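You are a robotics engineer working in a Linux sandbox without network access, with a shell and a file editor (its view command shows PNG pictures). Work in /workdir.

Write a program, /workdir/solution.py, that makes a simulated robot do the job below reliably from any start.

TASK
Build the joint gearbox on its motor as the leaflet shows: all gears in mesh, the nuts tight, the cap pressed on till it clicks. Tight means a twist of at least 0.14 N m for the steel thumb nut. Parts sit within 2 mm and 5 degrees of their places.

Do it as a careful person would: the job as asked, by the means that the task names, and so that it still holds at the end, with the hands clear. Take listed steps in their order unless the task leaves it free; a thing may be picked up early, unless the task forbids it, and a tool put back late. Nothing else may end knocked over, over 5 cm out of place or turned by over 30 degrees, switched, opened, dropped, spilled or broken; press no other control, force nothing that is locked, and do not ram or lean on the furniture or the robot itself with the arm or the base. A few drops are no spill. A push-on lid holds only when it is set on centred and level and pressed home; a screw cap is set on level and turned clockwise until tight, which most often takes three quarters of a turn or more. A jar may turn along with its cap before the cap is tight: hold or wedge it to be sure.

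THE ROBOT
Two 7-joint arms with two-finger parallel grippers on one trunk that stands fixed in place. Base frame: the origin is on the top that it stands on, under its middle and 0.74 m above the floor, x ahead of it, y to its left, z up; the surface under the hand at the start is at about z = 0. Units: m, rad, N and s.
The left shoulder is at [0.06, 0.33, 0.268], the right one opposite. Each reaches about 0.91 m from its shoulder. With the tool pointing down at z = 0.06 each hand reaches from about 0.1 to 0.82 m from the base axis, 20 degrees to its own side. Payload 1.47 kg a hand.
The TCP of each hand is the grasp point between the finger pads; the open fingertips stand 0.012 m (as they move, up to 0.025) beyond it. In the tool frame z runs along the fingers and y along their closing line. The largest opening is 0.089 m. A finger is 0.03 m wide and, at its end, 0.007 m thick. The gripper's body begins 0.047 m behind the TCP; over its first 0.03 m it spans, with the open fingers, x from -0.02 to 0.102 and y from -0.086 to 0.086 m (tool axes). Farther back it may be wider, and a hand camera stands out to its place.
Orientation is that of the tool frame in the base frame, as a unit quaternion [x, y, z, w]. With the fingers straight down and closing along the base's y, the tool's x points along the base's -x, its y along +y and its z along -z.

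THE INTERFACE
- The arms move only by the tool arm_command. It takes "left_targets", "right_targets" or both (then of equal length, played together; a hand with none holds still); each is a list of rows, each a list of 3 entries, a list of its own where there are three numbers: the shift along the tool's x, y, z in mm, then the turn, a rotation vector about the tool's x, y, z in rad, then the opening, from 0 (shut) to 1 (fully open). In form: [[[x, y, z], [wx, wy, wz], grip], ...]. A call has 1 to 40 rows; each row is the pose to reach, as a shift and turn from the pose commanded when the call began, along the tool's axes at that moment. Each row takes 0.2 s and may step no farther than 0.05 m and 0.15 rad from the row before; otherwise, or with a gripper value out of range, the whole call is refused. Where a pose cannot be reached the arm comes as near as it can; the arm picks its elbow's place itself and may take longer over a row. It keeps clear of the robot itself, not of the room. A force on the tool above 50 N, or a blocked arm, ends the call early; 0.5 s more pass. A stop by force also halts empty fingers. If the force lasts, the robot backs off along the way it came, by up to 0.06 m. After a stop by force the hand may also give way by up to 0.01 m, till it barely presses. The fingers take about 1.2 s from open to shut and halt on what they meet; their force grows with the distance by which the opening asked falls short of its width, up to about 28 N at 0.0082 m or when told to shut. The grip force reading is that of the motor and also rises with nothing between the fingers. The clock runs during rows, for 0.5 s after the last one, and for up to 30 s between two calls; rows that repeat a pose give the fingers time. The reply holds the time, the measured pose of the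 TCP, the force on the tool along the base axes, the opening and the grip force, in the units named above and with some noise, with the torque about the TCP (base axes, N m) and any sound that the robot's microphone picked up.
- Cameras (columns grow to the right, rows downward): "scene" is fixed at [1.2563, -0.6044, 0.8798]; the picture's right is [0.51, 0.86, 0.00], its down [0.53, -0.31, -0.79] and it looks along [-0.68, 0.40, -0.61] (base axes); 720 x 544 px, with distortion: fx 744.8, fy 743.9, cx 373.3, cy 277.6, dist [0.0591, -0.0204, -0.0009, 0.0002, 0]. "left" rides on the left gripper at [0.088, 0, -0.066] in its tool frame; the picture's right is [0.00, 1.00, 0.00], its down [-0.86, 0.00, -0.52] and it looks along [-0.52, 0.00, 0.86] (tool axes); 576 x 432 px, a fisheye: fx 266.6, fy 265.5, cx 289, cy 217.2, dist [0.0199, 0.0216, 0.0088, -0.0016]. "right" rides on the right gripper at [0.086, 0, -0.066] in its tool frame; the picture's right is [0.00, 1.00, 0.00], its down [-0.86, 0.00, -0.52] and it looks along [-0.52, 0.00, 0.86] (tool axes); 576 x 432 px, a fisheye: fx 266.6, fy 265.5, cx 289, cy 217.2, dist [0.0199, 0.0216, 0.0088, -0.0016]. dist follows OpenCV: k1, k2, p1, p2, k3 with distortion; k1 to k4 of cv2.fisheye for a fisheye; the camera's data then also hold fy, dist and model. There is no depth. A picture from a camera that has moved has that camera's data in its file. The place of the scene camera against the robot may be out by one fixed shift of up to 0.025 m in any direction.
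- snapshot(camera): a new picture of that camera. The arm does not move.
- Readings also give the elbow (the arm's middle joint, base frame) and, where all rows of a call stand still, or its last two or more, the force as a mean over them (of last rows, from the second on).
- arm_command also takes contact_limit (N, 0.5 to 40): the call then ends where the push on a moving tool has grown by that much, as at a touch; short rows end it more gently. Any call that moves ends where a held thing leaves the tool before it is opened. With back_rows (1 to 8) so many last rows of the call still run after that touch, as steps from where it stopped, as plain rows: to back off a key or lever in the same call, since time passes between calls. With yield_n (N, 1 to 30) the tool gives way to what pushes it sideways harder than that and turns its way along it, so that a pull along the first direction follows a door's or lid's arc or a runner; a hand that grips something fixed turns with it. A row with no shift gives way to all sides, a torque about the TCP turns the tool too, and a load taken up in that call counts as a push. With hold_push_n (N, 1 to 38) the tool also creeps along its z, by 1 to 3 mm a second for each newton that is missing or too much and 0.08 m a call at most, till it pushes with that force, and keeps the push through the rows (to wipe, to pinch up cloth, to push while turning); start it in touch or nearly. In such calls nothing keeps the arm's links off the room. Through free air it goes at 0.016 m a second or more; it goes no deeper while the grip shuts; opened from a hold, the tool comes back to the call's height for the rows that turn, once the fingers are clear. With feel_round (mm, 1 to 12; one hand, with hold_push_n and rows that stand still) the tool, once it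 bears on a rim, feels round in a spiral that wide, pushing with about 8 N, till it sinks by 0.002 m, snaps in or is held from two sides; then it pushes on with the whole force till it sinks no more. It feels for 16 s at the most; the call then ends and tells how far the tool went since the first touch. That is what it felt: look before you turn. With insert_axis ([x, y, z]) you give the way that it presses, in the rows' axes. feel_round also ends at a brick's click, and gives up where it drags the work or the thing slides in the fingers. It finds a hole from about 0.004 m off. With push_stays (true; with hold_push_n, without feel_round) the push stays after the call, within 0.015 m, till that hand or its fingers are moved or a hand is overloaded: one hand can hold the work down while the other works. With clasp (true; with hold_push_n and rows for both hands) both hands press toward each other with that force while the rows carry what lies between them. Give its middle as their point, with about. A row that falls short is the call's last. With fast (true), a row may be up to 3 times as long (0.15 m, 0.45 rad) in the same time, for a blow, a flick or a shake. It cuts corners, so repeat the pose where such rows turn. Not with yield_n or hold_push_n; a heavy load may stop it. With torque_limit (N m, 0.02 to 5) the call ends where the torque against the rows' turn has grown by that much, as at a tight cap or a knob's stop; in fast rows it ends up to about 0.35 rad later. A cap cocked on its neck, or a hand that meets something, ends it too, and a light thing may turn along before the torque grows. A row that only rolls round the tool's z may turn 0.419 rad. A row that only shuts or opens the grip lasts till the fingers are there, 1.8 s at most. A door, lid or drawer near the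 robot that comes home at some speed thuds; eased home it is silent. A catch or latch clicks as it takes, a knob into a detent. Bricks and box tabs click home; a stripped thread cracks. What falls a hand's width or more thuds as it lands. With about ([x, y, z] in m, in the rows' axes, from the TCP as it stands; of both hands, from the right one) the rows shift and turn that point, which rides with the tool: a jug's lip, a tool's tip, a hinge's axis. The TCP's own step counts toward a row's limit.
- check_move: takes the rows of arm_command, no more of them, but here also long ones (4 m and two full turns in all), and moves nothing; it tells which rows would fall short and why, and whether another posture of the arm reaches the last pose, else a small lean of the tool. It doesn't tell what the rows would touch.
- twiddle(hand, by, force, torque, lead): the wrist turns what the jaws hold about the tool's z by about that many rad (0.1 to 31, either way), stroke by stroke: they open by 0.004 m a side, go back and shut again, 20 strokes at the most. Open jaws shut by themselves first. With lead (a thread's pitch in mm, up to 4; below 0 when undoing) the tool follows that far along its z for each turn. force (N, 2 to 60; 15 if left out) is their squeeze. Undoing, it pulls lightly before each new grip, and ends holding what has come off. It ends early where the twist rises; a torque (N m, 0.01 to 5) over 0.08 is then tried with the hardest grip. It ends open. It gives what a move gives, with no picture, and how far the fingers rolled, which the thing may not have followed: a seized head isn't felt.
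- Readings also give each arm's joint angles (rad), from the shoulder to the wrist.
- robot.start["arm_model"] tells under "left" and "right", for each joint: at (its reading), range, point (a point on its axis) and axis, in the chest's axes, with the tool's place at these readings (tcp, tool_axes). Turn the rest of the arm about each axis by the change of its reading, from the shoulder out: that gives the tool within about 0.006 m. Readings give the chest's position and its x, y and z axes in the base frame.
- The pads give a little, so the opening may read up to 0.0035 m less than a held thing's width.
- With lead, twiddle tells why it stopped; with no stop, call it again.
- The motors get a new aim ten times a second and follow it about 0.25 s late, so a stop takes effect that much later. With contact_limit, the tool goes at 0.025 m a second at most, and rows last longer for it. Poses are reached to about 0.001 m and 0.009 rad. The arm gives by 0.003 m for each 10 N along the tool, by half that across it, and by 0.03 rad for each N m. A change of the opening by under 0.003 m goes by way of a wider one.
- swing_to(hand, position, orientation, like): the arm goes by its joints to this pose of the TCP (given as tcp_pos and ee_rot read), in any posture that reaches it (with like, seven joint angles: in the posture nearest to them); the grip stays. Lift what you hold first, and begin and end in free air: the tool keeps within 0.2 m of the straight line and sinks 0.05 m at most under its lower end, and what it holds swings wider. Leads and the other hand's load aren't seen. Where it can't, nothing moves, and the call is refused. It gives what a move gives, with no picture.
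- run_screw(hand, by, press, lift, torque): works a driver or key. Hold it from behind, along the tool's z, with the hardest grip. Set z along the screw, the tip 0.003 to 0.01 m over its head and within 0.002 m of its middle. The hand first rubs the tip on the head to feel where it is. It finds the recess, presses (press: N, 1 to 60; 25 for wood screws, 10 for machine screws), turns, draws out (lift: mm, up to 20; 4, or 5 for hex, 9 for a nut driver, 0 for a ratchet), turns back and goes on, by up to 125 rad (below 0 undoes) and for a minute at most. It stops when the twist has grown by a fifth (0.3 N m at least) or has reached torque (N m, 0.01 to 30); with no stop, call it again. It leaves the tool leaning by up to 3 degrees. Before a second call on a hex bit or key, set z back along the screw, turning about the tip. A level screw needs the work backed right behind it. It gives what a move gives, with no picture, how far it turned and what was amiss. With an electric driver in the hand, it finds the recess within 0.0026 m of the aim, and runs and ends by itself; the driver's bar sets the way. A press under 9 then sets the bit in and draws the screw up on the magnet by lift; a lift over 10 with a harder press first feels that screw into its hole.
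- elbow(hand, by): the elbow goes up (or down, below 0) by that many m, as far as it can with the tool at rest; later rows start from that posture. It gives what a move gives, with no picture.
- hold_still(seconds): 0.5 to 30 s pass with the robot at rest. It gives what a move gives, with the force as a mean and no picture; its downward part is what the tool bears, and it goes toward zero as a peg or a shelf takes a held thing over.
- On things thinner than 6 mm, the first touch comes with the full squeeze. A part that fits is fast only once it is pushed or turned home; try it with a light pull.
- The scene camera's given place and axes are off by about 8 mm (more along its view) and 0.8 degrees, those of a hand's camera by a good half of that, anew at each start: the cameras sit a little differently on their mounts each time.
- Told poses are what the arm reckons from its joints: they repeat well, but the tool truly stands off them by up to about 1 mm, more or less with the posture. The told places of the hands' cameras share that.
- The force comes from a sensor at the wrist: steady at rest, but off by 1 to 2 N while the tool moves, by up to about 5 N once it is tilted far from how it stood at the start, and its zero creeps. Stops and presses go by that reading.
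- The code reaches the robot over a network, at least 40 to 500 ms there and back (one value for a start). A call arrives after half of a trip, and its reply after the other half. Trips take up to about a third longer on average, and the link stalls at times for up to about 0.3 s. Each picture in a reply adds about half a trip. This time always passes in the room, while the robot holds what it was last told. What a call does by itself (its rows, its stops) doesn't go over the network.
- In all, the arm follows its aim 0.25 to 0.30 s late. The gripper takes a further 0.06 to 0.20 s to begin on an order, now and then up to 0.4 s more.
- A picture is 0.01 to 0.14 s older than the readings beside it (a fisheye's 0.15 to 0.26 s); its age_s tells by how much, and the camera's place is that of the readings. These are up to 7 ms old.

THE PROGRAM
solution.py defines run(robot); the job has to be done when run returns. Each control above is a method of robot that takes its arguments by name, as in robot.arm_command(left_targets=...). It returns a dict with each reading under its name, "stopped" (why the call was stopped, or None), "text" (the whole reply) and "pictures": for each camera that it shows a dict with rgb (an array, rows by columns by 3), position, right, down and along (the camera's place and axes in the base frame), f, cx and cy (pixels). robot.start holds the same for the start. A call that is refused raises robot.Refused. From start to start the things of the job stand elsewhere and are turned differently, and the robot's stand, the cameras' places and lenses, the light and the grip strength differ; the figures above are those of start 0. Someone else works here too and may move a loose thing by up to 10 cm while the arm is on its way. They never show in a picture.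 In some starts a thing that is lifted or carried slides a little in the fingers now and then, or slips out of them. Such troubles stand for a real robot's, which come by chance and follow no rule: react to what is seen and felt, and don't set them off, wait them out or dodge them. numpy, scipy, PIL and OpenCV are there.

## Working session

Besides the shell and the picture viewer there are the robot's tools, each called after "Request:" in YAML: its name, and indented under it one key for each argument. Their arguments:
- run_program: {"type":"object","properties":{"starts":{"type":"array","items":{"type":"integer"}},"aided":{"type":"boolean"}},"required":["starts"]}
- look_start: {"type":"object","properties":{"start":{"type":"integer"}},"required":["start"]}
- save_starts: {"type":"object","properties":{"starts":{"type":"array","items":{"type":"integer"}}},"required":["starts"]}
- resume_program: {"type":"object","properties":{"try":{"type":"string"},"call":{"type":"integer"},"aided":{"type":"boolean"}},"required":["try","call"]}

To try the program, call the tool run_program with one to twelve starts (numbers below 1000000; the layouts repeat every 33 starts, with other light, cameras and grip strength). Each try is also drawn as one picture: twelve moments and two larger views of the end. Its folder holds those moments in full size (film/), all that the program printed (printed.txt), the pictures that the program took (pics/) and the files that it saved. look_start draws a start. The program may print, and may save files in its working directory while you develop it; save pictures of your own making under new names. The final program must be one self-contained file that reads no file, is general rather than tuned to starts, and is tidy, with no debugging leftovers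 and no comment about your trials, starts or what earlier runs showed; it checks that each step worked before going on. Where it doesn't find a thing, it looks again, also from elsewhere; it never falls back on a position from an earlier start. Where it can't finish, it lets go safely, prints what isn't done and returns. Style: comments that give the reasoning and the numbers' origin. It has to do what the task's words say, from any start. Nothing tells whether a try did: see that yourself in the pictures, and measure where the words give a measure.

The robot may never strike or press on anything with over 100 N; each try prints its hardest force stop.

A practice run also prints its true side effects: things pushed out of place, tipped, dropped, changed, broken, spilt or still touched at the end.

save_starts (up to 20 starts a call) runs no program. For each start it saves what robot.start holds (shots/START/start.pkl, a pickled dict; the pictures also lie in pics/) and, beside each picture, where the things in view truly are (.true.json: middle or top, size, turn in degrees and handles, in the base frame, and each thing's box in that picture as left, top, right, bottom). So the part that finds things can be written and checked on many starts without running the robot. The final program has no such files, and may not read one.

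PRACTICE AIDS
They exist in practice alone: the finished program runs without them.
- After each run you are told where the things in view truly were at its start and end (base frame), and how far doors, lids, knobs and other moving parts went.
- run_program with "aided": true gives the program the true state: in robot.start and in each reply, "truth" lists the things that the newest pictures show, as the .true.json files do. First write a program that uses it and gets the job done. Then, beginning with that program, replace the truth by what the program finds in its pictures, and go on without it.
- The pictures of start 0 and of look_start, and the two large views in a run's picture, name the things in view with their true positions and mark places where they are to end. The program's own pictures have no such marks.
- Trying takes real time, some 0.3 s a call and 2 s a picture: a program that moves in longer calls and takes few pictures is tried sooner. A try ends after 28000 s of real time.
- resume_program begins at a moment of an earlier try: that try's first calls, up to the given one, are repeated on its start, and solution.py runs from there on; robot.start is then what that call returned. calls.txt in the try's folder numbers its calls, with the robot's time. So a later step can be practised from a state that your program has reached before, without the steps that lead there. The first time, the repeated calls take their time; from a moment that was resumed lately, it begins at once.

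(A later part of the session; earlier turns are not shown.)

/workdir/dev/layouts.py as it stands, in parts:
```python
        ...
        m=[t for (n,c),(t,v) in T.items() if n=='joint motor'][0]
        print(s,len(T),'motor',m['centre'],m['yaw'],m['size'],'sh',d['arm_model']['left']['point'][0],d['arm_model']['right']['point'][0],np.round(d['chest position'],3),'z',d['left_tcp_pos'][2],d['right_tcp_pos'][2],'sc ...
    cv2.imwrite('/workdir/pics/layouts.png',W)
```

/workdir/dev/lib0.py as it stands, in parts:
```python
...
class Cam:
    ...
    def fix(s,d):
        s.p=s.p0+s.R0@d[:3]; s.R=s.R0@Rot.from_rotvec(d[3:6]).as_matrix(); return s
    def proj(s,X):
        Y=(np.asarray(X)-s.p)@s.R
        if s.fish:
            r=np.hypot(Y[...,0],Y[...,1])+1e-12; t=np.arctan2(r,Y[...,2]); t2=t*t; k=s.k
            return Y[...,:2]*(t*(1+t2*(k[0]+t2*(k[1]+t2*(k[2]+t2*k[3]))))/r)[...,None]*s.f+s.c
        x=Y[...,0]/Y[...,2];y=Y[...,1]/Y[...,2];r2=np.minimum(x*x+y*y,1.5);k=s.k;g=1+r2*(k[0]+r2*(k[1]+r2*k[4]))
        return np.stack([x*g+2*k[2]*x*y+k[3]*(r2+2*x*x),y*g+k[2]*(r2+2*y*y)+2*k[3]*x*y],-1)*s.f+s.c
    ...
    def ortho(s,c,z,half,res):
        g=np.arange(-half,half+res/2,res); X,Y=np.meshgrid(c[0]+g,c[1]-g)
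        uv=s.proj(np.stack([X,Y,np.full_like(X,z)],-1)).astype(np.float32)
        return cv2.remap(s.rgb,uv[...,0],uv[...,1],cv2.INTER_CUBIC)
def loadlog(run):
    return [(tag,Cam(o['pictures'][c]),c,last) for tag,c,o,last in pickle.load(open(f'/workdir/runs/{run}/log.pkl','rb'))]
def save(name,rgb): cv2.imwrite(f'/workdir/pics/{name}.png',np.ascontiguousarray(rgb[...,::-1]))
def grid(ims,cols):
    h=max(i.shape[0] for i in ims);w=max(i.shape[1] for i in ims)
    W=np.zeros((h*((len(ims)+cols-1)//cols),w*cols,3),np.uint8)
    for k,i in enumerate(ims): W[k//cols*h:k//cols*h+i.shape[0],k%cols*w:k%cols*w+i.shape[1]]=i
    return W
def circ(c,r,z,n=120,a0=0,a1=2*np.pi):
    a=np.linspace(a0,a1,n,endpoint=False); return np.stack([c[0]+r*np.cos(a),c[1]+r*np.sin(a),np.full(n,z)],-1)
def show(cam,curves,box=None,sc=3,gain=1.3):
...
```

View /workdir/pics/a.png

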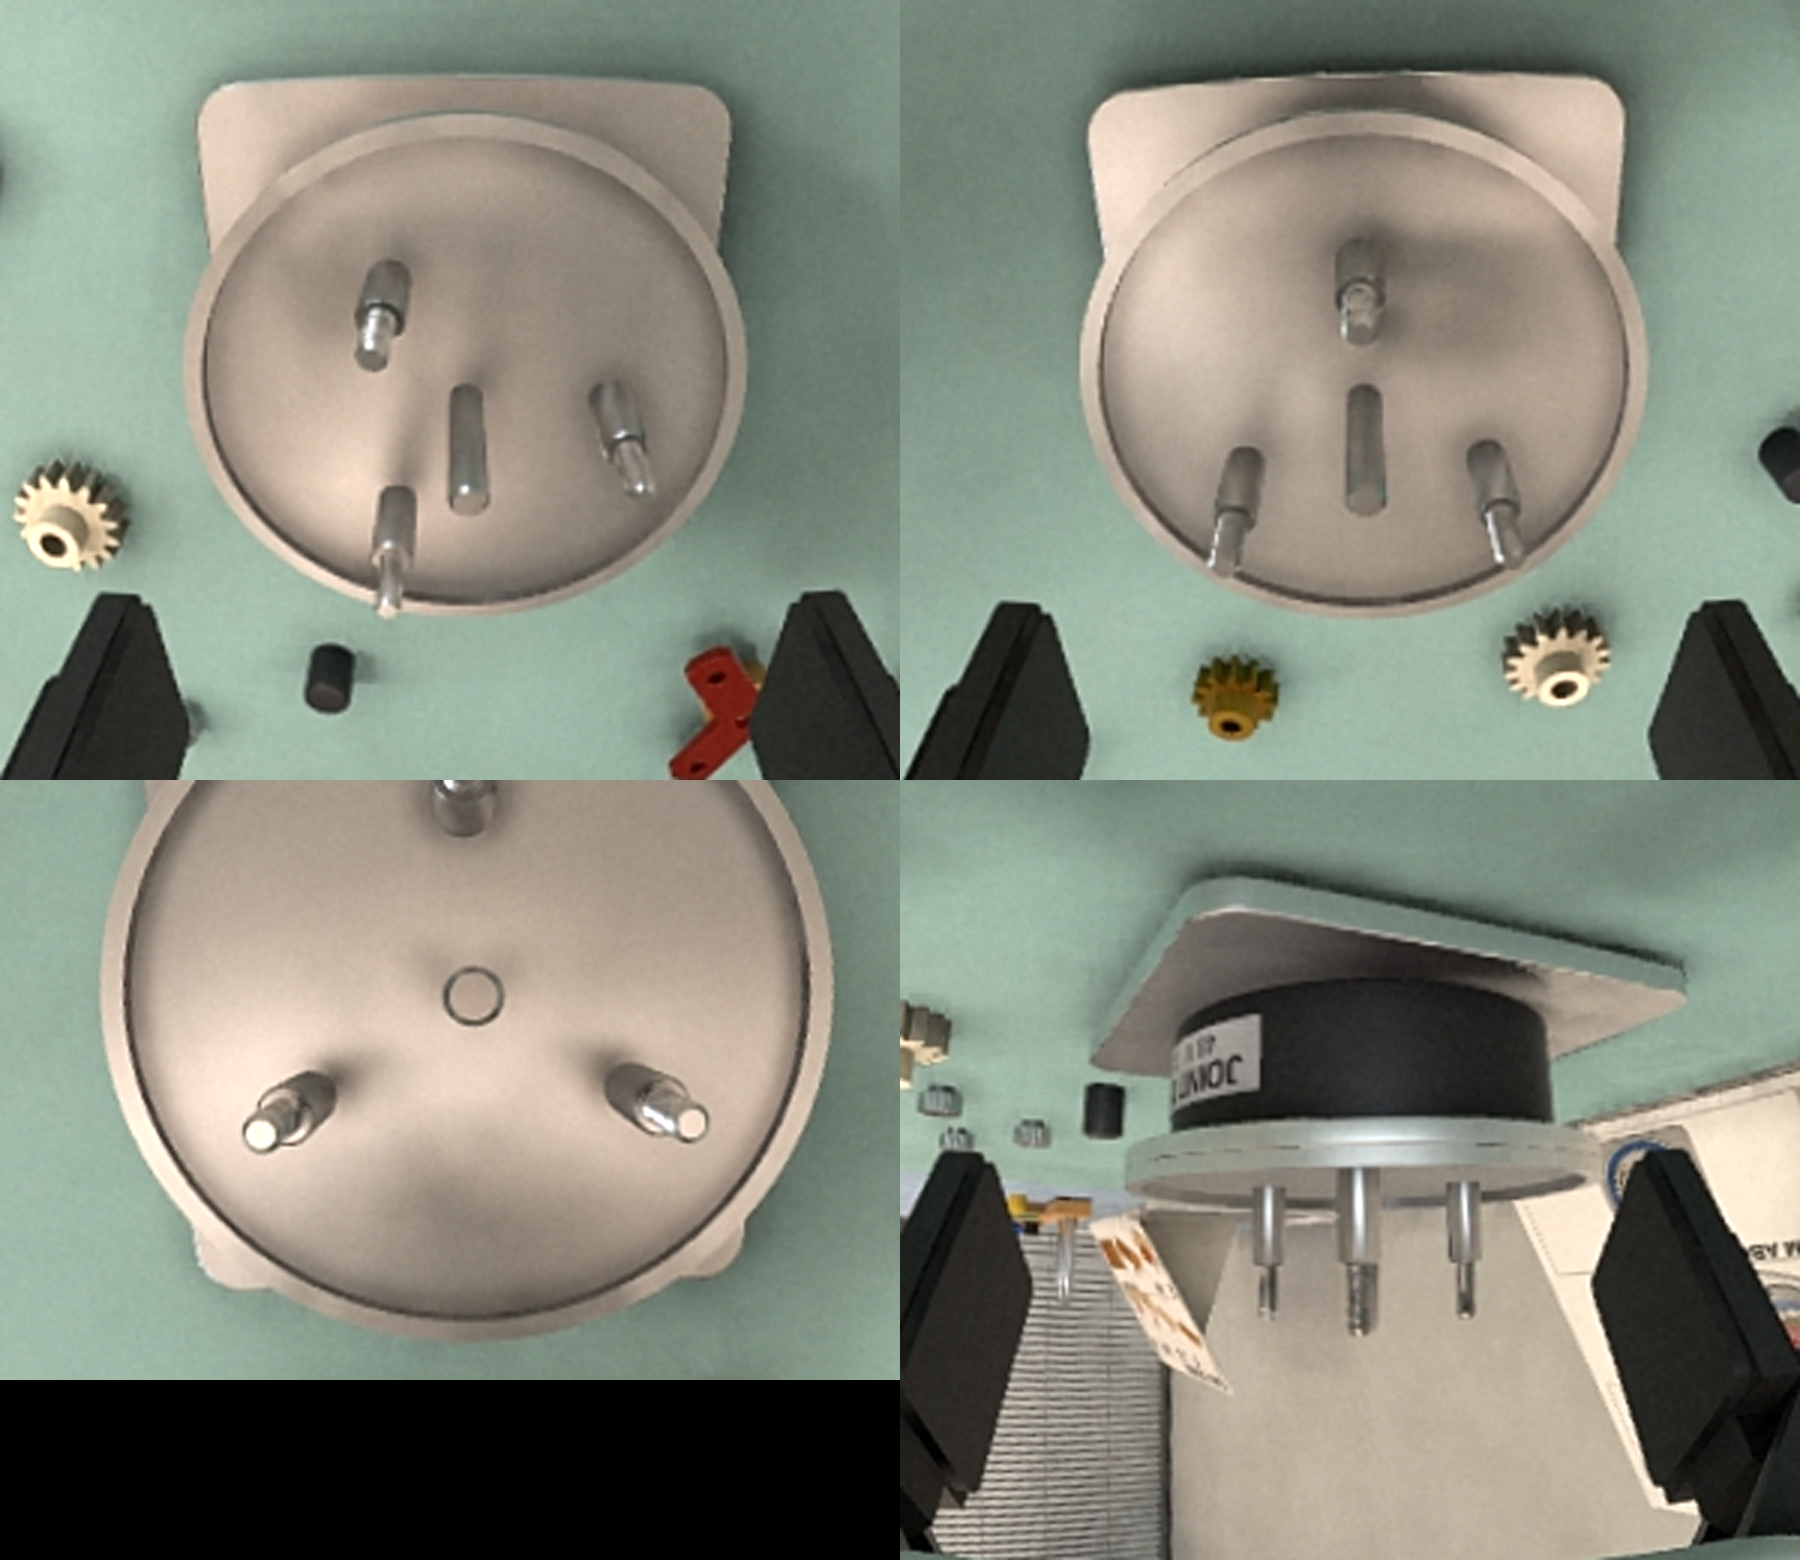

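View /workdir/pics/b.png

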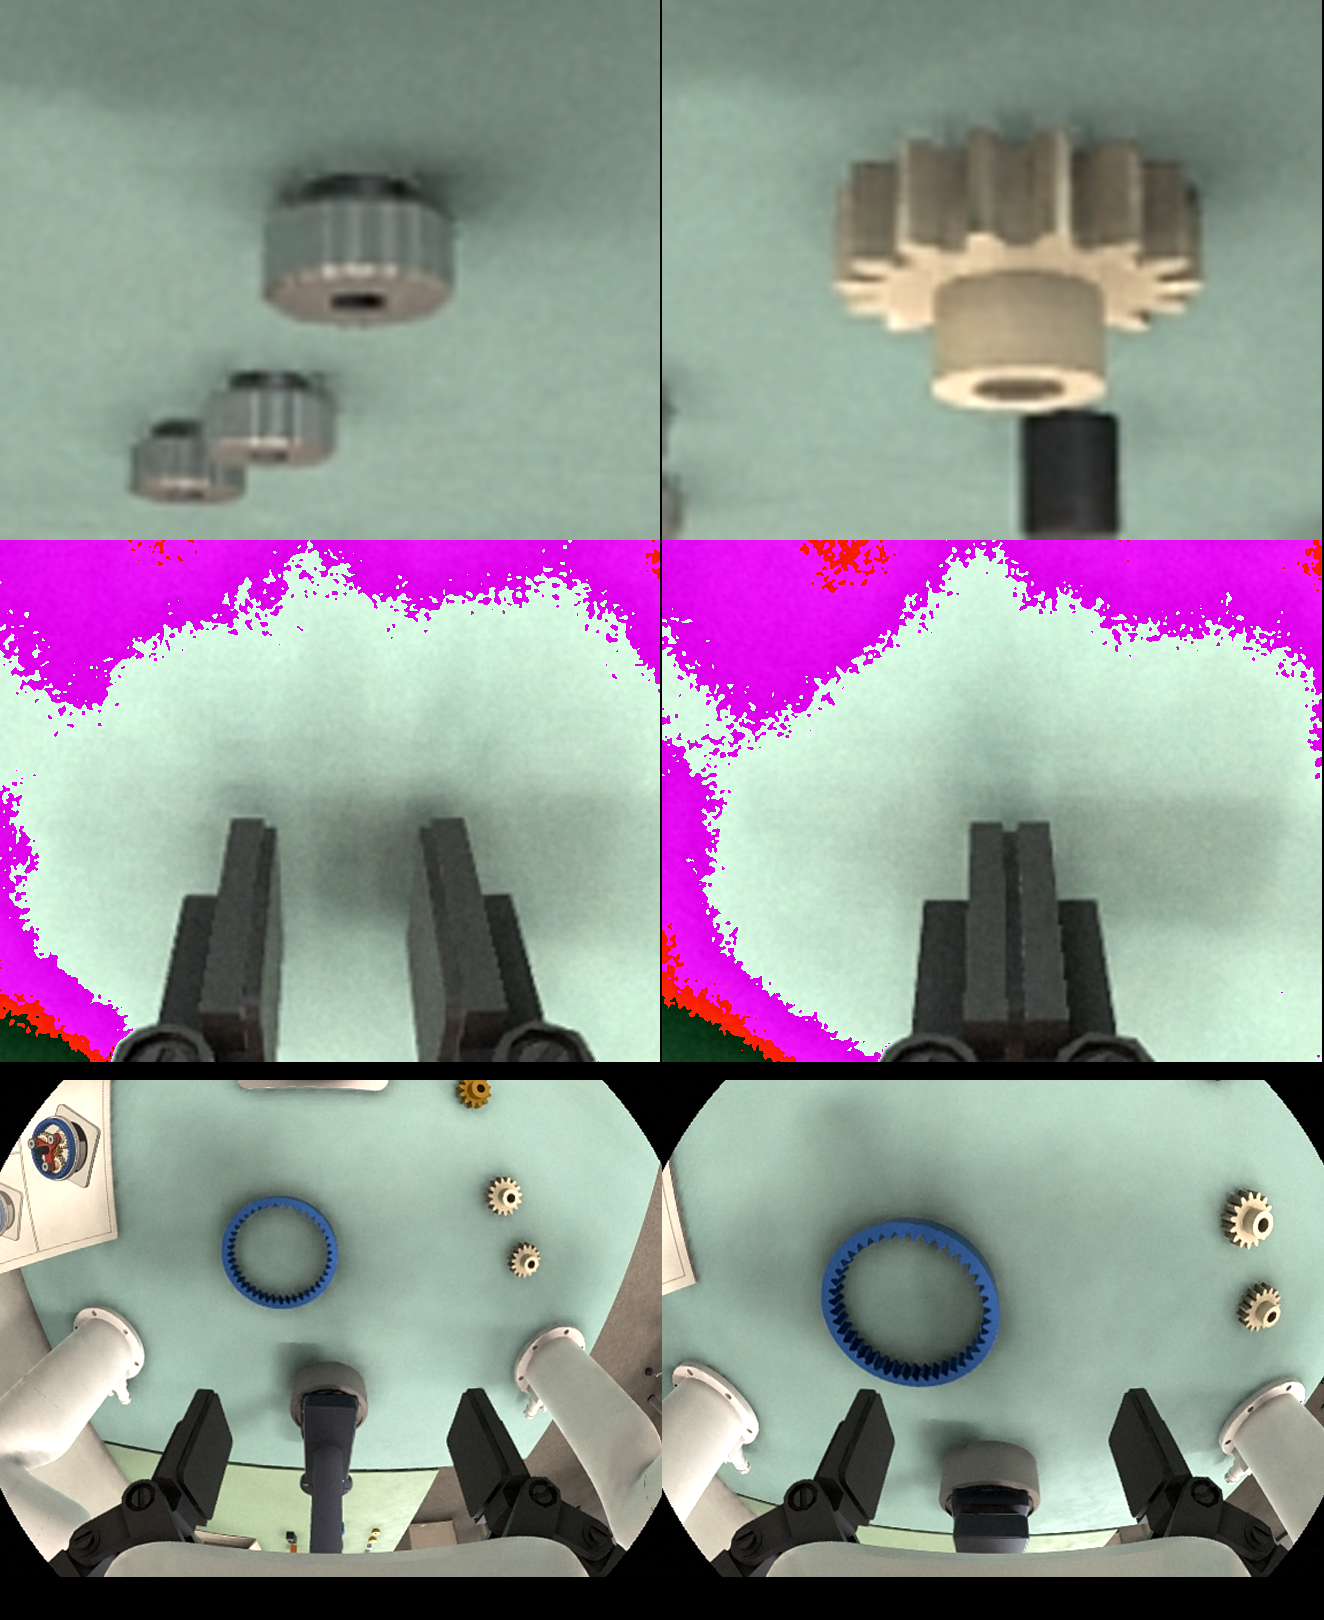

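```bash
cd /workdir/dev; sed -i 's/im\*gain/im*float(gain)/' lib0.py; cat >> lib0.py <<'E'
def edges(cam,X,N,w=3.,pol=0,chan=None):
    u=cam.proj(X); T=np.cross(N,[0,0,1.]) if N.shape[-1]==3 else None
    t=cam.proj(X+T*1e-4)-u; n=np.stack([-t[:,1],t[:,0]],-1); n/=np.linalg.norm(n,axis=1,keepdims=True)
    n*=np.sign(((cam.proj(X+N*1e-4)-u)*n).sum(1))[:,None]
    s=np.arange(-w-2,w+2.01,.25); P=u[:,None]+n[:,None]*s[None,:,None]
    if not hasattr(cam,'g'): cam.g=cv2.GaussianBlur(cam.rgb.astype(np.float32),(0,0),.6)
    V=np.stack([ndi.map_coordinates(cam.g[...,k],[P[...,1],P[...,0]],order=3,mode='nearest') for k in range(3)],-1)
    G=ndi.gaussian_filter1d(V,1,axis=1,order=1)*4
    if chan is not None: m=G@np.array(chan,float)
    else: m=np.linalg.norm(G,axis=-1) if pol==0 else pol*G.sum(-1)/1.73
    m=m[:,7:-7]; s=s[7:-7]; k=np.argmax(m[:,1:-1],1)+1; i=np.arange(len(u))
    a,b,c=m[i,k-1],m[i,k],m[i,k+1]; off=s[k]+.25*np.clip(.5*(a-c)/np.minimum(a-2*b+c,-1e-6),-1,1)
    H,W=cam.rgb.shape[:2]; ok=(u[:,0]>5)&(u[:,0]<W-5)&(u[:,1]>5)&(u[:,1]<H-5)&(b>=a)&(b>=c)
    return u+n*off[:,None],n,b*ok
E
cat > ba.py <<'E'
from lib0 import *
import sys
L=loadlog('007_start0')
idx=list(range(9)); cams=[L[i][1] for i in idx]
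mode=sys.argv[1]
if mode=='tcp':
    c=cams[0]; l=L[0][3]; R=Rot.from_quat(l['right_ee_rot']).as_matrix(); Rm=R.T@c.R0; pm=R.T@(c.p0-l['right_tcp_pos'])
    for i in idx:
        c=L[i][1]; l=L[i][3]; Rt=c.R0@Rm.T; c.p0=np.array(l['right_tcp_pos'])+Rt@pm
a=np.linspace(0,2*np.pi,120,endpoint=False); U=np.stack([np.cos(a),np.sin(a),0*a],-1)
t=np.linspace(-.055,.055,24)
def model(x):
    C=np.array([x[0],x[1],0]); zr,ro,ri,zp,yaw=x[2:7]
    out=[(C+U*ro+[0,0,zr],U,'o'),(C+U*ri+[0,0,zr],U,'i')]
    for k in range(4):
        b=yaw+k*np.pi/2; n=np.array([np.cos(b),np.sin(b),0]); tt=np.array([-n[1],n[0],0])
        out.append((C+n*x[7]+tt*t[:,None]+[0,0,zp],np.tile(n,(len(t),1)),'p'))
    return out
x=np.r_[.43,.03,.056,.067,.062,.008,0,.07,np.zeros(6),0,0,0]
f0=cams[0].f.copy(); c0=cams[0].c.copy()
def setc(c,x): c.fix(x[8:14]); c.f=f0*(1+x[14]); c.c=c0+x[15:17]*100
free=int(sys.argv[2])
for w in (14,8,5,3,2,1.5,1.5):
    obs=[]
    for j,c in enumerate(cams):
        setc(c,x)
        for m,(X,N,kind) in enumerate(model(x)):
            if kind=='i' and w>3: continue
            q,n,s=edges(c,X,N,w,pol=1 if kind=='i' else 0,chan=[-1,1,0] if kind!='i' and w>3 else None)
            ok=(s>3)&(((c.p-X)*N).sum(1)<0)
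            if kind=='p':
                h=X+(c.p-X)*((x[2]-X[:,2])/(c.p[2]-X[:,2]))[:,None]; ok&=np.hypot(h[:,0]-x[0],h[:,1]-x[1])>.072
            obs.append((j,m,ok,q,n))
    def res(x,split=False):
        M=model(x); r=[]
        for c in cams: setc(c,x)
        for j,m,ok,q,n in obs: r.append((((cams[j].proj(M[m][0])-q)*n).sum(1))[ok])
        if split: return r
        return np.r_[np.concatenate(r),(x[7]-.07)*1e5,(x[5]-.008)*1e4,(x[3]-x[4]-.005)*100,x[8:11]*10,x[11:14]*10,x[14:]*(1 if free else 1e5)]
    x=least_squares(res,x,loss='soft_l1',f_scale=.3,x_scale=.001).x
r=res(x,True)
print(x*1000)
for j in range(len(cams)): print(j,[ (len(rr),round(float(np.median(rr)),2),round(float(np.median(abs(rr))),2)) for rr,o in zip(r,obs) if o[0]==j and len(rr)])
print('mad',np.median(abs(np.concatenate(r))))
np.save('x0.npy',x)
E
for m in "tcp 0" "cam 1" "cam 0"; do echo $m; python3 ba.py $m; done
```

```text
tcp 0
[430.1641  30.2122  54.3683  66.1817  61.6505   7.9992   0.2916  70.      -2.6319  -0.0755   1.3053   3.9814   0.1304   1.8518   0.       0.      -0.    ]
0 [(92, 0.06, 0.14), (89, 0.07, 0.13), (4, -0.4, 0.4), (5, 0.73, 0.73)]
1 [(87, -0.06, 0.14), (88, -0.04, 0.11), (11, -0.38, 0.41), (11, -0.25, 0.25)]
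2 [(89, 0.07, 0.14), (88, 0.07, 0.14), (5, 0.07, 0.17), (4, -0.13, 0.13)]
3 [(75, -0.06, 0.15), (89, -0.02, 0.08), (11, 0.47, 0.47), (11, -0.16, 0.18)]
4 [(90, -0.08, 0.15), (90, -0.01, 0.08), (5, -0.44, 0.44), (4, 0.2, 0.2)]
5 [(112, -0.08, 0.16), (118, -0.07, 0.09), (9, 0.13, 0.17), (3, -0.4, 0.4), (2, 0.05, 0.06)]
6 [(82, 0.03, 0.15), (86, 0.13, 0.15)]
7 [(85, -0.03, 0.13), (87, 0.03, 0.1)]
8 [(99, 0.11, 0.15), (113, -0.03, 0.09), (4, 0.44, 0.44), (3, 0.11, 0.11), (4, 0.13, 0.45), (4, 0.6, 0.6)]
mad 0.1305316718079782
cam 1
[429.7778  29.9436  54.4808  66.1414  61.6082   7.9995  -0.8562  69.9997  -3.6246  -0.1387   0.9917   6.149   -0.8963   2.2681  -0.9517 -11.7419  -3.7842]
0 [(91, -0.09, 0.15), (89, -0.1, 0.12), (4, -0.59, 0.59), (5, 0.55, 0.55)]
1 [(87, -0.1, 0.16), (89, -0.04, 0.12), (10, -0.41, 0.41), (11, -0.35, 0.35)]
2 [(88, 0.04, 0.16), (88, 0.0, 0.15), (4, -0.14, 0.14), (4, -0.04, 0.06)]
3 [(75, 0.03, 0.22), (89, 0.02, 0.25), (11, 0.36, 0.36), (11, 0.17, 0.17)]
4 [(90, 0.08, 0.18), (88, 0.19, 0.29), (5, -0.55, 0.55), (4, 0.33, 0.33)]
5 [(111, -0.0, 0.16), (118, 0.08, 0.16), (9, 0.44, 0.44), (3, -0.4, 0.4), (2, 0.09, 0.09)]
6 [(82, -0.24, 0.28), (86, -0.13, 0.14)]
7 [(85, 0.19, 0.19), (87, 0.24, 0.24)]
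8 [(98, 0.1, 0.14), (113, -0.06, 0.11), (4, 0.4, 0.4), (2, -0.05, 0.12), (3, -0.05, 0.29), (4, 0.59, 0.59)]
mad 0.17824113178679768
cam 0
[429.7796  29.9408  54.5115  66.145   61.6114   7.9995  -0.8668  69.9997  -3.6428  -0.0485   0.7697   5.071    3.471    3.0861  -0.      -0.       0.    ]
0 [(91, -0.08, 0.16), (89, -0.1, 0.13), (4, -0.61, 0.61), (5, 0.58, 0.58)]
1 [(87, -0.09, 0.17), (89, -0.03, 0.12), (10, -0.4, 0.4), (11, -0.37, 0.37)]
2 [(88, 0.05, 0.16), (88, 0.0, 0.16), (4, -0.15, 0.15), (4, -0.03, 0.05)]
3 [(74, 0.03, 0.23), (89, 0.03, 0.24), (11, 0.37, 0.37), (11, 0.16, 0.16)]
4 [(90, 0.08, 0.19), (89, 0.19, 0.29), (5, -0.55, 0.55), (4, 0.32, 0.32)]
5 [(111, -0.02, 0.16), (118, 0.06, 0.15), (9, 0.46, 0.46), (3, -0.4, 0.4), (2, 0.09, 0.09)]
6 [(82, -0.25, 0.28), (86, -0.13, 0.15)]
7 [(85, 0.17, 0.18), (87, 0.23, 0.23)]
8 [(98, 0.14, 0.18), (113, -0.02, 0.11), (3, 0.23, 0.23), (2, -0.01, 0.15), (3, 0.02, 0.3), (4, 0.57, 0.57)]
mad 0.18232636170178126
```

```bash
cd /workdir/dev; cat >> lib0.py <<'E'
def calib007():
    L=loadlog('007_start0'); x=np.array([430.1641,30.2122,54.3683,66.1817,61.6505,7.9992,0.2916,70.,-2.6319,-0.0755,1.3053,3.9814,0.1304,1.8518])/1000
    c=L[0][1]; l=L[0][3]; R=Rot.from_quat(l['right_ee_rot']).as_matrix(); Rm=R.T@c.R0; pm=R.T@(c.p0-l['right_tcp_pos'])
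    for _,c,_,l in L:
        Rt=c.R0@Rm.T; c.p0=np.array(l['right_tcp_pos'])+Rt@pm; c.fix(x[8:14])
    return L,x
E
python3 - <<'E'
from lib0 import *
L,x=calib007()
M=x[:2]
def motor():
    cs=[circ(M,.0662,.0544,200),circ(M,.06165,.0544,200),circ(M,.06165,.05,100),circ(M,.0662,.044,100),circ(M,.004,.05,30),circ(M,.004,.094,30)]
    for k in range(3):
        a=np.pi/2+k*2*np.pi/3; p=M+.0324*np.array([np.cos(a),np.sin(a)])
        cs+=[circ(p,.0045,.05,30),circ(p,.0045,.074,30),circ(p,.003,.091,30)]
    return cs
ims=[]
for i,hw,hh,z in ((0,75,70,.066),(2,75,70,.066),(6,100,94,.06),(9,75,70,.06)):
    c=L[i][1]; u=c.proj([*M,z]).astype(int)
    ims.append(show(c,motor(),(max(0,u[0]-hw),max(0,u[1]-hh),u[0]+hw,u[1]+hh),6*75/hw,1.1))
save('a',grid(ims,2))
ims=[]
for i,p,z,half in ((11,(.275,-.174),.012,.025),(14,(.376,-.124),.012,.025),(17,(.612,-.093),.013,.025),(20,(.574,-.02),.022,.025),(26,(.594,.153),.02,.05),(33,(.192,.06),.017,.07)):
    im=np.clip(L[i][1].ortho(p,z,half,half/300)*1.4,0,255).astype(np.uint8)
    for k in np.arange(-half,half,.005): 
        j=int(round(300+k/half*300)); im[298:303,j]=(255,255,0); im[j,298:303]=(255,255,0)
    ims.append(im)
save('b',grid(ims,3))
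E
```

```text
(no output)
```

View /workdir/pics/a.png

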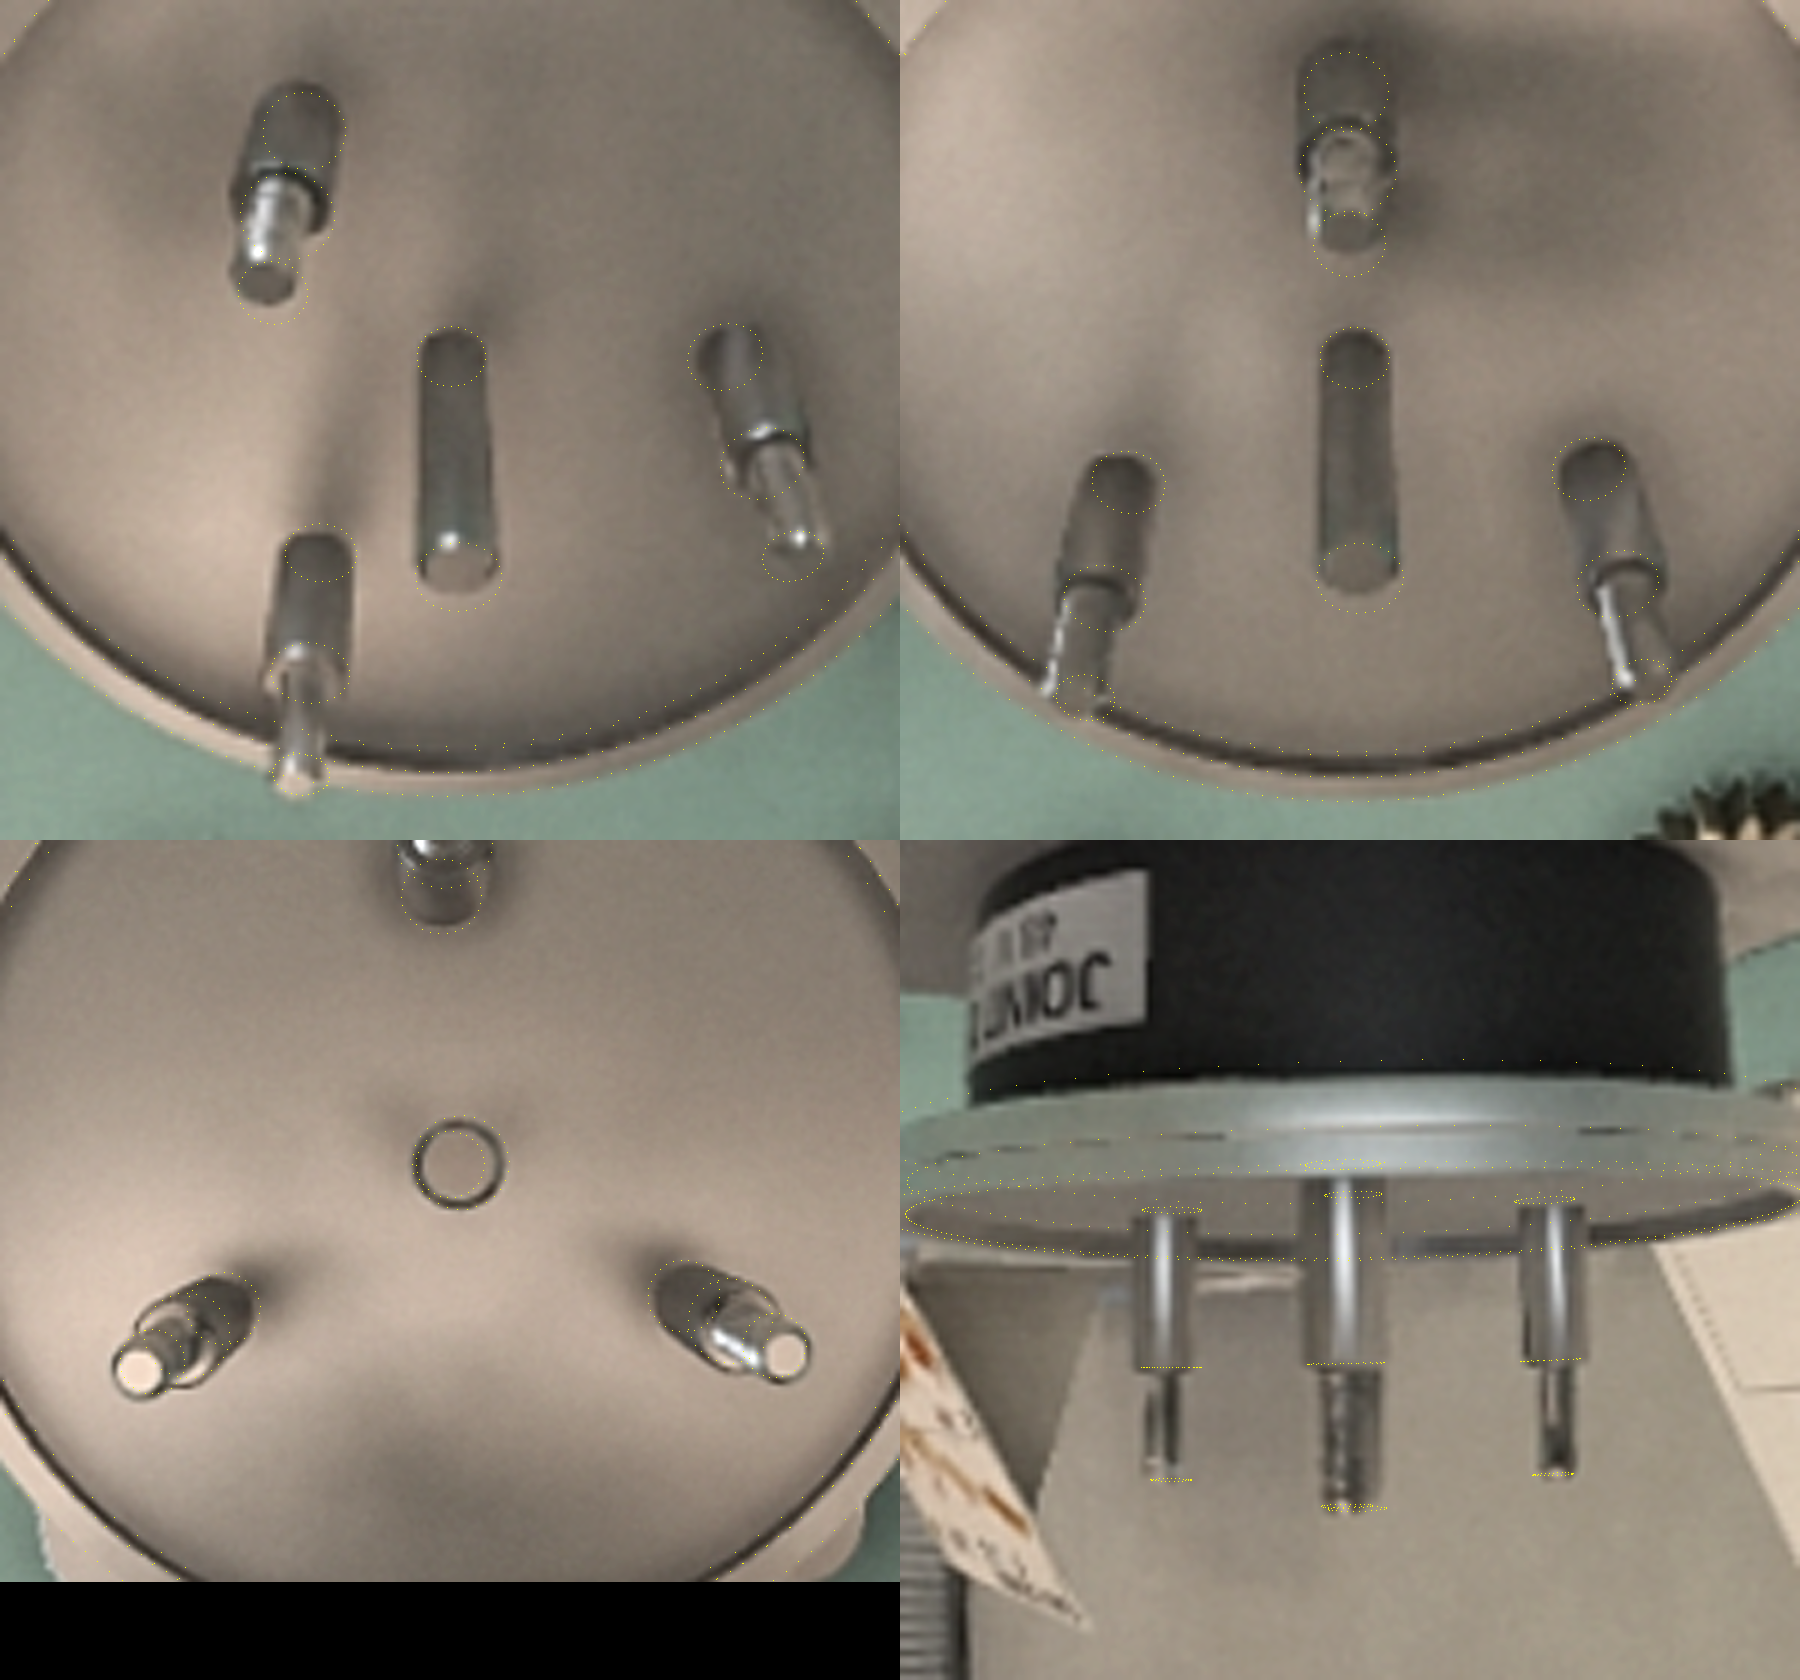

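View /workdir/pics/b.png

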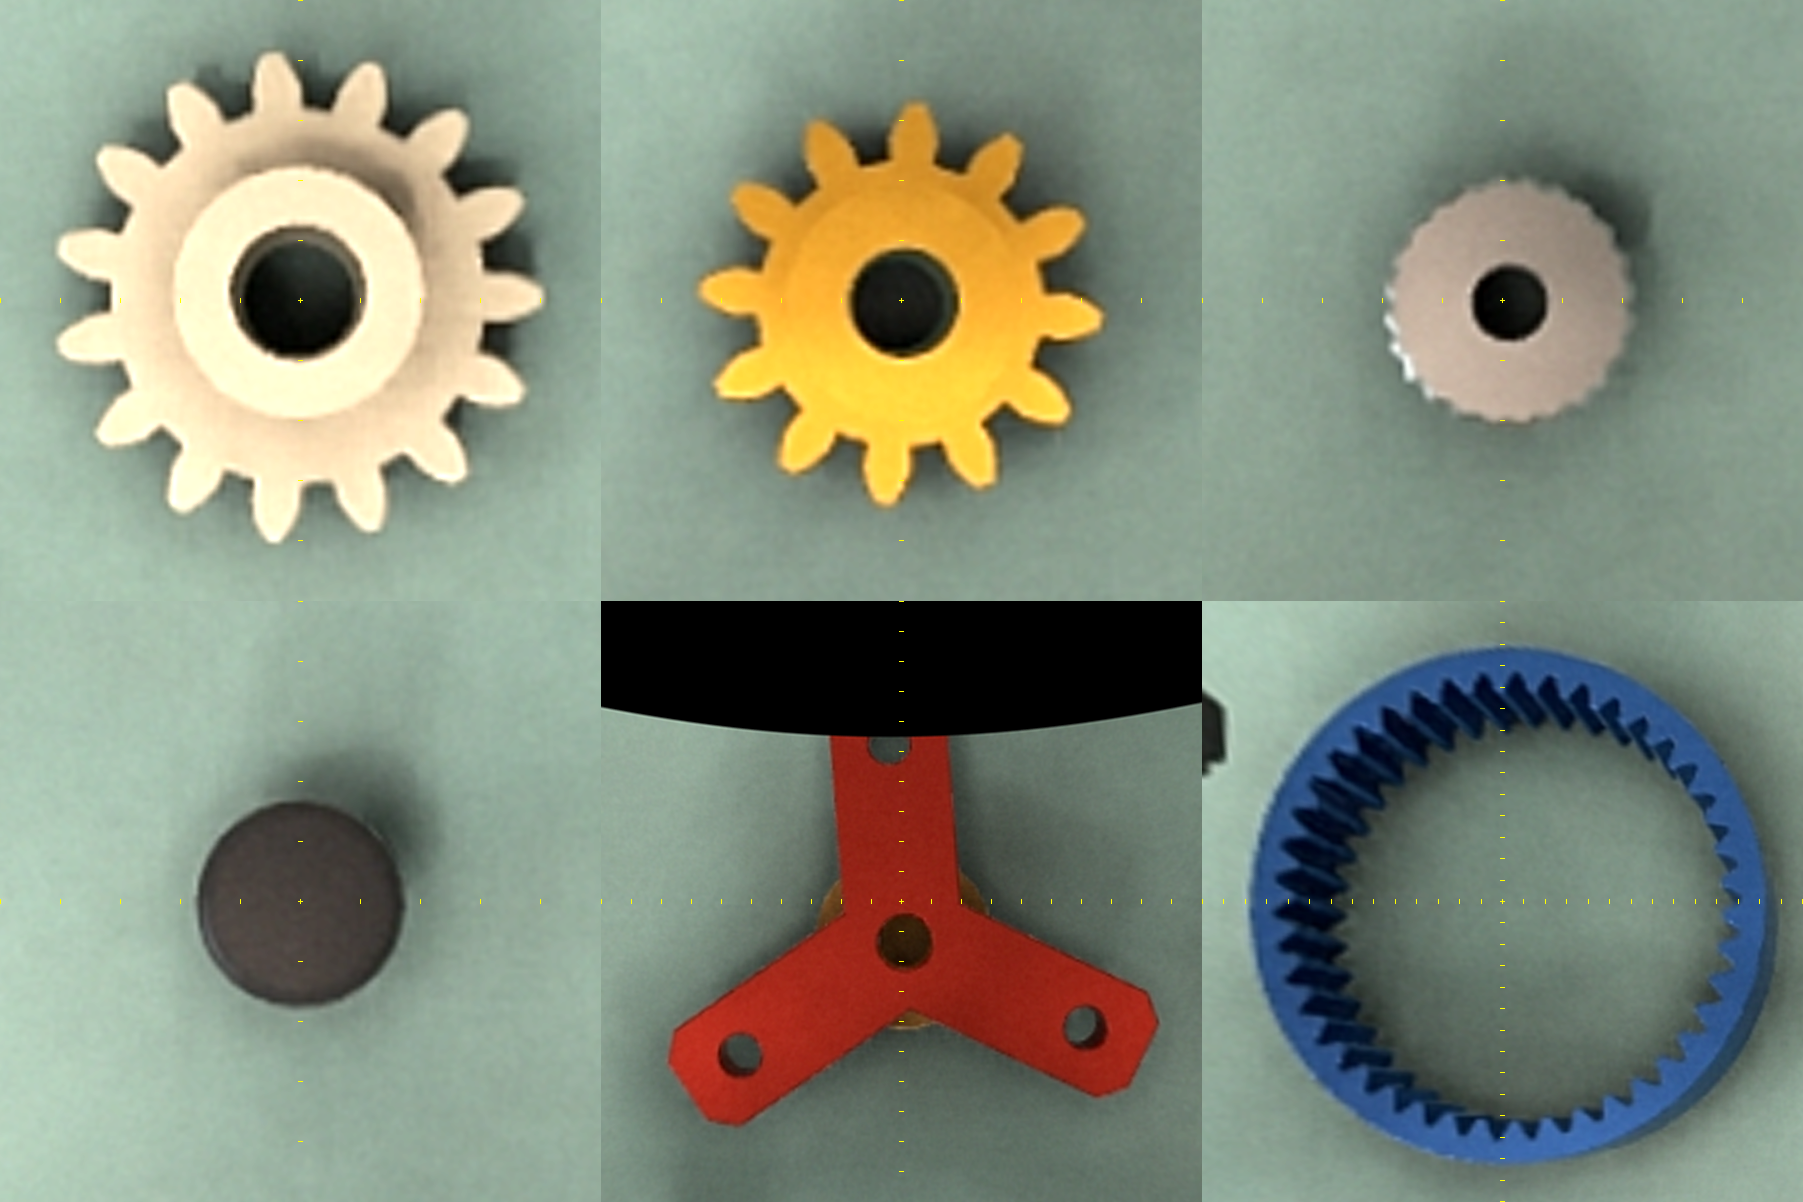

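```bash
cd /workdir/dev; cat > meas.py <<'E'
from lib0 import *
L,x=calib007()
M=x[:2]
def U(n): a=np.linspace(0,2*np.pi,n,endpoint=False); return np.stack([np.cos(a),np.sin(a),0*a],-1)
def fit(cams,model,x0,ws=(3,2,1.5,1.),prior=None):
    x=np.array(x0,float)
    for w in ws:
        obs=[]
        for c in cams:
            for m,(X,N,pol,vis) in enumerate(model(x)):
                q,n,s=edges(c,X,N,w,pol); ok=s>2
                if vis: ok&=((c.p-X)*N).sum(1)*vis>0
                obs.append((c,m,ok,q,n))
        def res(x):
            Mo=model(x); return np.concatenate([((c.proj(Mo[m][0])-q)*n).sum(1)[ok] for c,m,ok,q,n in obs])
        x=least_squares(res,x,loss='soft_l1',f_scale=.2,x_scale=.001).x
    return x,np.median(abs(res(x)))
u=U(40)
C=lambda idx:[L[i][1] for i in idx]
# pin tops (bright face, dark chamfer)
for k in range(3):
    a=np.pi/2+k*2*np.pi/3; p=M+.0335*np.array([np.cos(a),np.sin(a)])
    r,e=fit(C([5,6,7,8]),lambda x:[(x[:3]+u*x[3],u,-1,0)],[*p,.09,.0023],(2,1.5,1,1))
    print('pin',(r[:2]-M)*1000,np.hypot(*(r[:2]-M))*1000,np.degrees(np.arctan2(*(r[:2]-M)[::-1])),r[2:]*1000,e)
r,e=fit(C([5,6,7,8]),lambda x:[(x[:3]+u*x[3],u,1,0)],[*M,.093,.004],(2,1.5,1,1)); print('shaft',r*1000,e)
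for nm,idx,p,z,rad,pol,vis in (('planet bore',[10,11,12],(.275,-.1735),.023,.005,1,0),('planet hub',[11,12],(.275,-.1735),.023,.009,-1,0),('sun bore',[13,14,15],(.376,-.124),.023,.0043,1,0),('sun hub',[15,14],(.376,-.124),.023,.009,-1,0),
      ('nut bore',[16,17,18],(.6125,-.093),.013,.003,1,0),('nut out',[16,17,18],(.6125,-.093),.013,.01,0,-1),('cap',[19,20,21],(.574,-.02),.0215,.0087,1,-1)):
    r,e=fit(C(idx),lambda x:[(x[:3]+u*x[3],u,pol,vis)],[*p,z,rad]); print(nm,r*1000,e)
u=U(150)
r,e=fit(C([32,33]),lambda x:[(x[:3]+u*x[3],u,1,-1)],[.192,.06,.017,.061],(5,3,2,1));print('ring',r*1000,e)
ring=r
for i in (32,33):
  for rad in (.052,.054):
    P=L[i][1].proj(circ(ring,rad,.017,1024)); v=ndi.map_coordinates(L[i][1].rgb[...,2].astype(float),[P[:,1],P[:,0]],order=1); F=np.fft.rfft(v); k=np.argmax(abs(F[20:80]))+20; print(k,np.degrees(-np.angle(F[k])/k)%(360/k), 19%(360/k))
u=U(40)
for p,rad in (((.5945,.1464),.0046),((.5672,.1275),.0036),((.6247,.132),.0036)):
    r,e=fit(C([25,26,27]),lambda x:[(x[:3]+u*x[3],u,0,-1 if 0 else 0)],[*p,.02,rad],(2,1.5,1));print('carrier hole',r*1000,e)
# tooth profile
for nm,i,p,n in (('planet',11,(.2749,-.1733),15),('sun',14,(.3762,-.1241),12)):
    c=L[i][1]; red=c.rgb[...,0].astype(float)
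    for rad in np.arange(.011,.0215,.001):
        P=c.proj(circ(p,rad,.012,3600)); v=ndi.map_coordinates(red,[P[:,1],P[:,0]],order=3); F=np.fft.rfft(v)
        w=v.reshape(n,-1).mean(0); print(nm,round(rad*1000,1),'duty %.2f'%(w>(w.max()+w.min())/2).mean(),'amp %.0f'%(w.max()-w.min()),'ph %.2f'%(np.degrees(-np.angle(F[n])/n)%(360/n)))
E
python3 meas.py
```

```text
pin [-0.2901 32.7095] 32.710824617603976 90.5081533162839 [88.6535  2.6318] 0.3643856326562669
pin [-29.1674 -16.8554] 33.68745237908628 -149.97705407934674 [91.4463  1.9408] 0.19468542123649454
pin [ 29.4358 -17.1726] 34.07882281256509 -30.258918392301958 [90.1093  1.9117] 0.21068234349751286
shaft [430.1258  30.094   91.8471   3.9674] 0.2148241352113892
planet bore [ 274.8974 -173.6113   21.5353    5.134 ] 0.1760675115865245
planet hub [ 274.8587 -173.6204   21.4572    9.5127] 0.1064749049370838
sun bore [ 375.9189 -124.2432   21.5005    4.1273] 0.2814763735636917
sun hub [ 375.9596 -124.3693   21.3469    9.0606] 0.2148230837547319
nut bore [612.6441 -93.1337  11.8883   3.1337] 0.16545136928460735
nut out [612.6753 -93.0119  11.5817  10.048 ] 0.22664819647656656
cap [573.9307 -20.1285  18.9765   8.8579] 0.137417550108044
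ring [192.4991  59.7124  15.6904  60.4854] 0.12136134385653241
42 6.236193346000437 1.8571428571428577
42 6.296706156272853 1.8571428571428577
42 6.221155490550897 1.8571428571428577
42 6.240103542349733 1.8571428571428577
carrier hole [594.5407 146.3888  18.5776   4.599 ] 0.17703100823654355
carrier hole [566.7322 127.0455  18.4061   3.7241] 0.23286223877878803
carrier hole [625.1529 131.6136  18.532    3.6511] 0.252291739895253
planet 11.0 duty 0.42 amp 2 ph 9.74
planet 12.0 duty 0.66 amp 3 ph 6.00
planet 13.0 duty 0.40 amp 1 ph 8.81
planet 14.0 duty 0.42 amp 2 ph 21.72
planet 15.0 duty 0.60 amp 9 ph 23.56
planet 16.0 duty 0.62 amp 128 ph 23.99
planet 17.0 duty 0.57 amp 141 ph 23.92
planet 18.0 duty 0.49 amp 129 ph 23.96
planet 19.0 duty 0.38 amp 117 ph 23.98
planet 20.0 duty 0.25 amp 92 ph 24.00
planet 21.0 duty 0.15 amp 9 ph 0.95
sun 11.0 duty 0.73 amp 1 ph 2.38
sun 12.0 duty 0.57 amp 94 ph 25.43
sun 13.0 duty 0.55 amp 144 ph 25.40
sun 14.0 duty 0.52 amp 138 ph 25.35
sun 15.0 duty 0.41 amp 129 ph 25.29
sun 16.0 duty 0.27 amp 115 ph 25.34
sun 17.0 duty 0.20 amp 32 ph 25.53
sun 18.0 duty 0.32 amp 2 ph 27.76
sun 19.0 duty 0.55 amp 2 ph 6.24
sun 20.0 duty 0.70 amp 2 ph 9.44
sun 21.0 duty 0.30 amp 2 ph 11.08
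```

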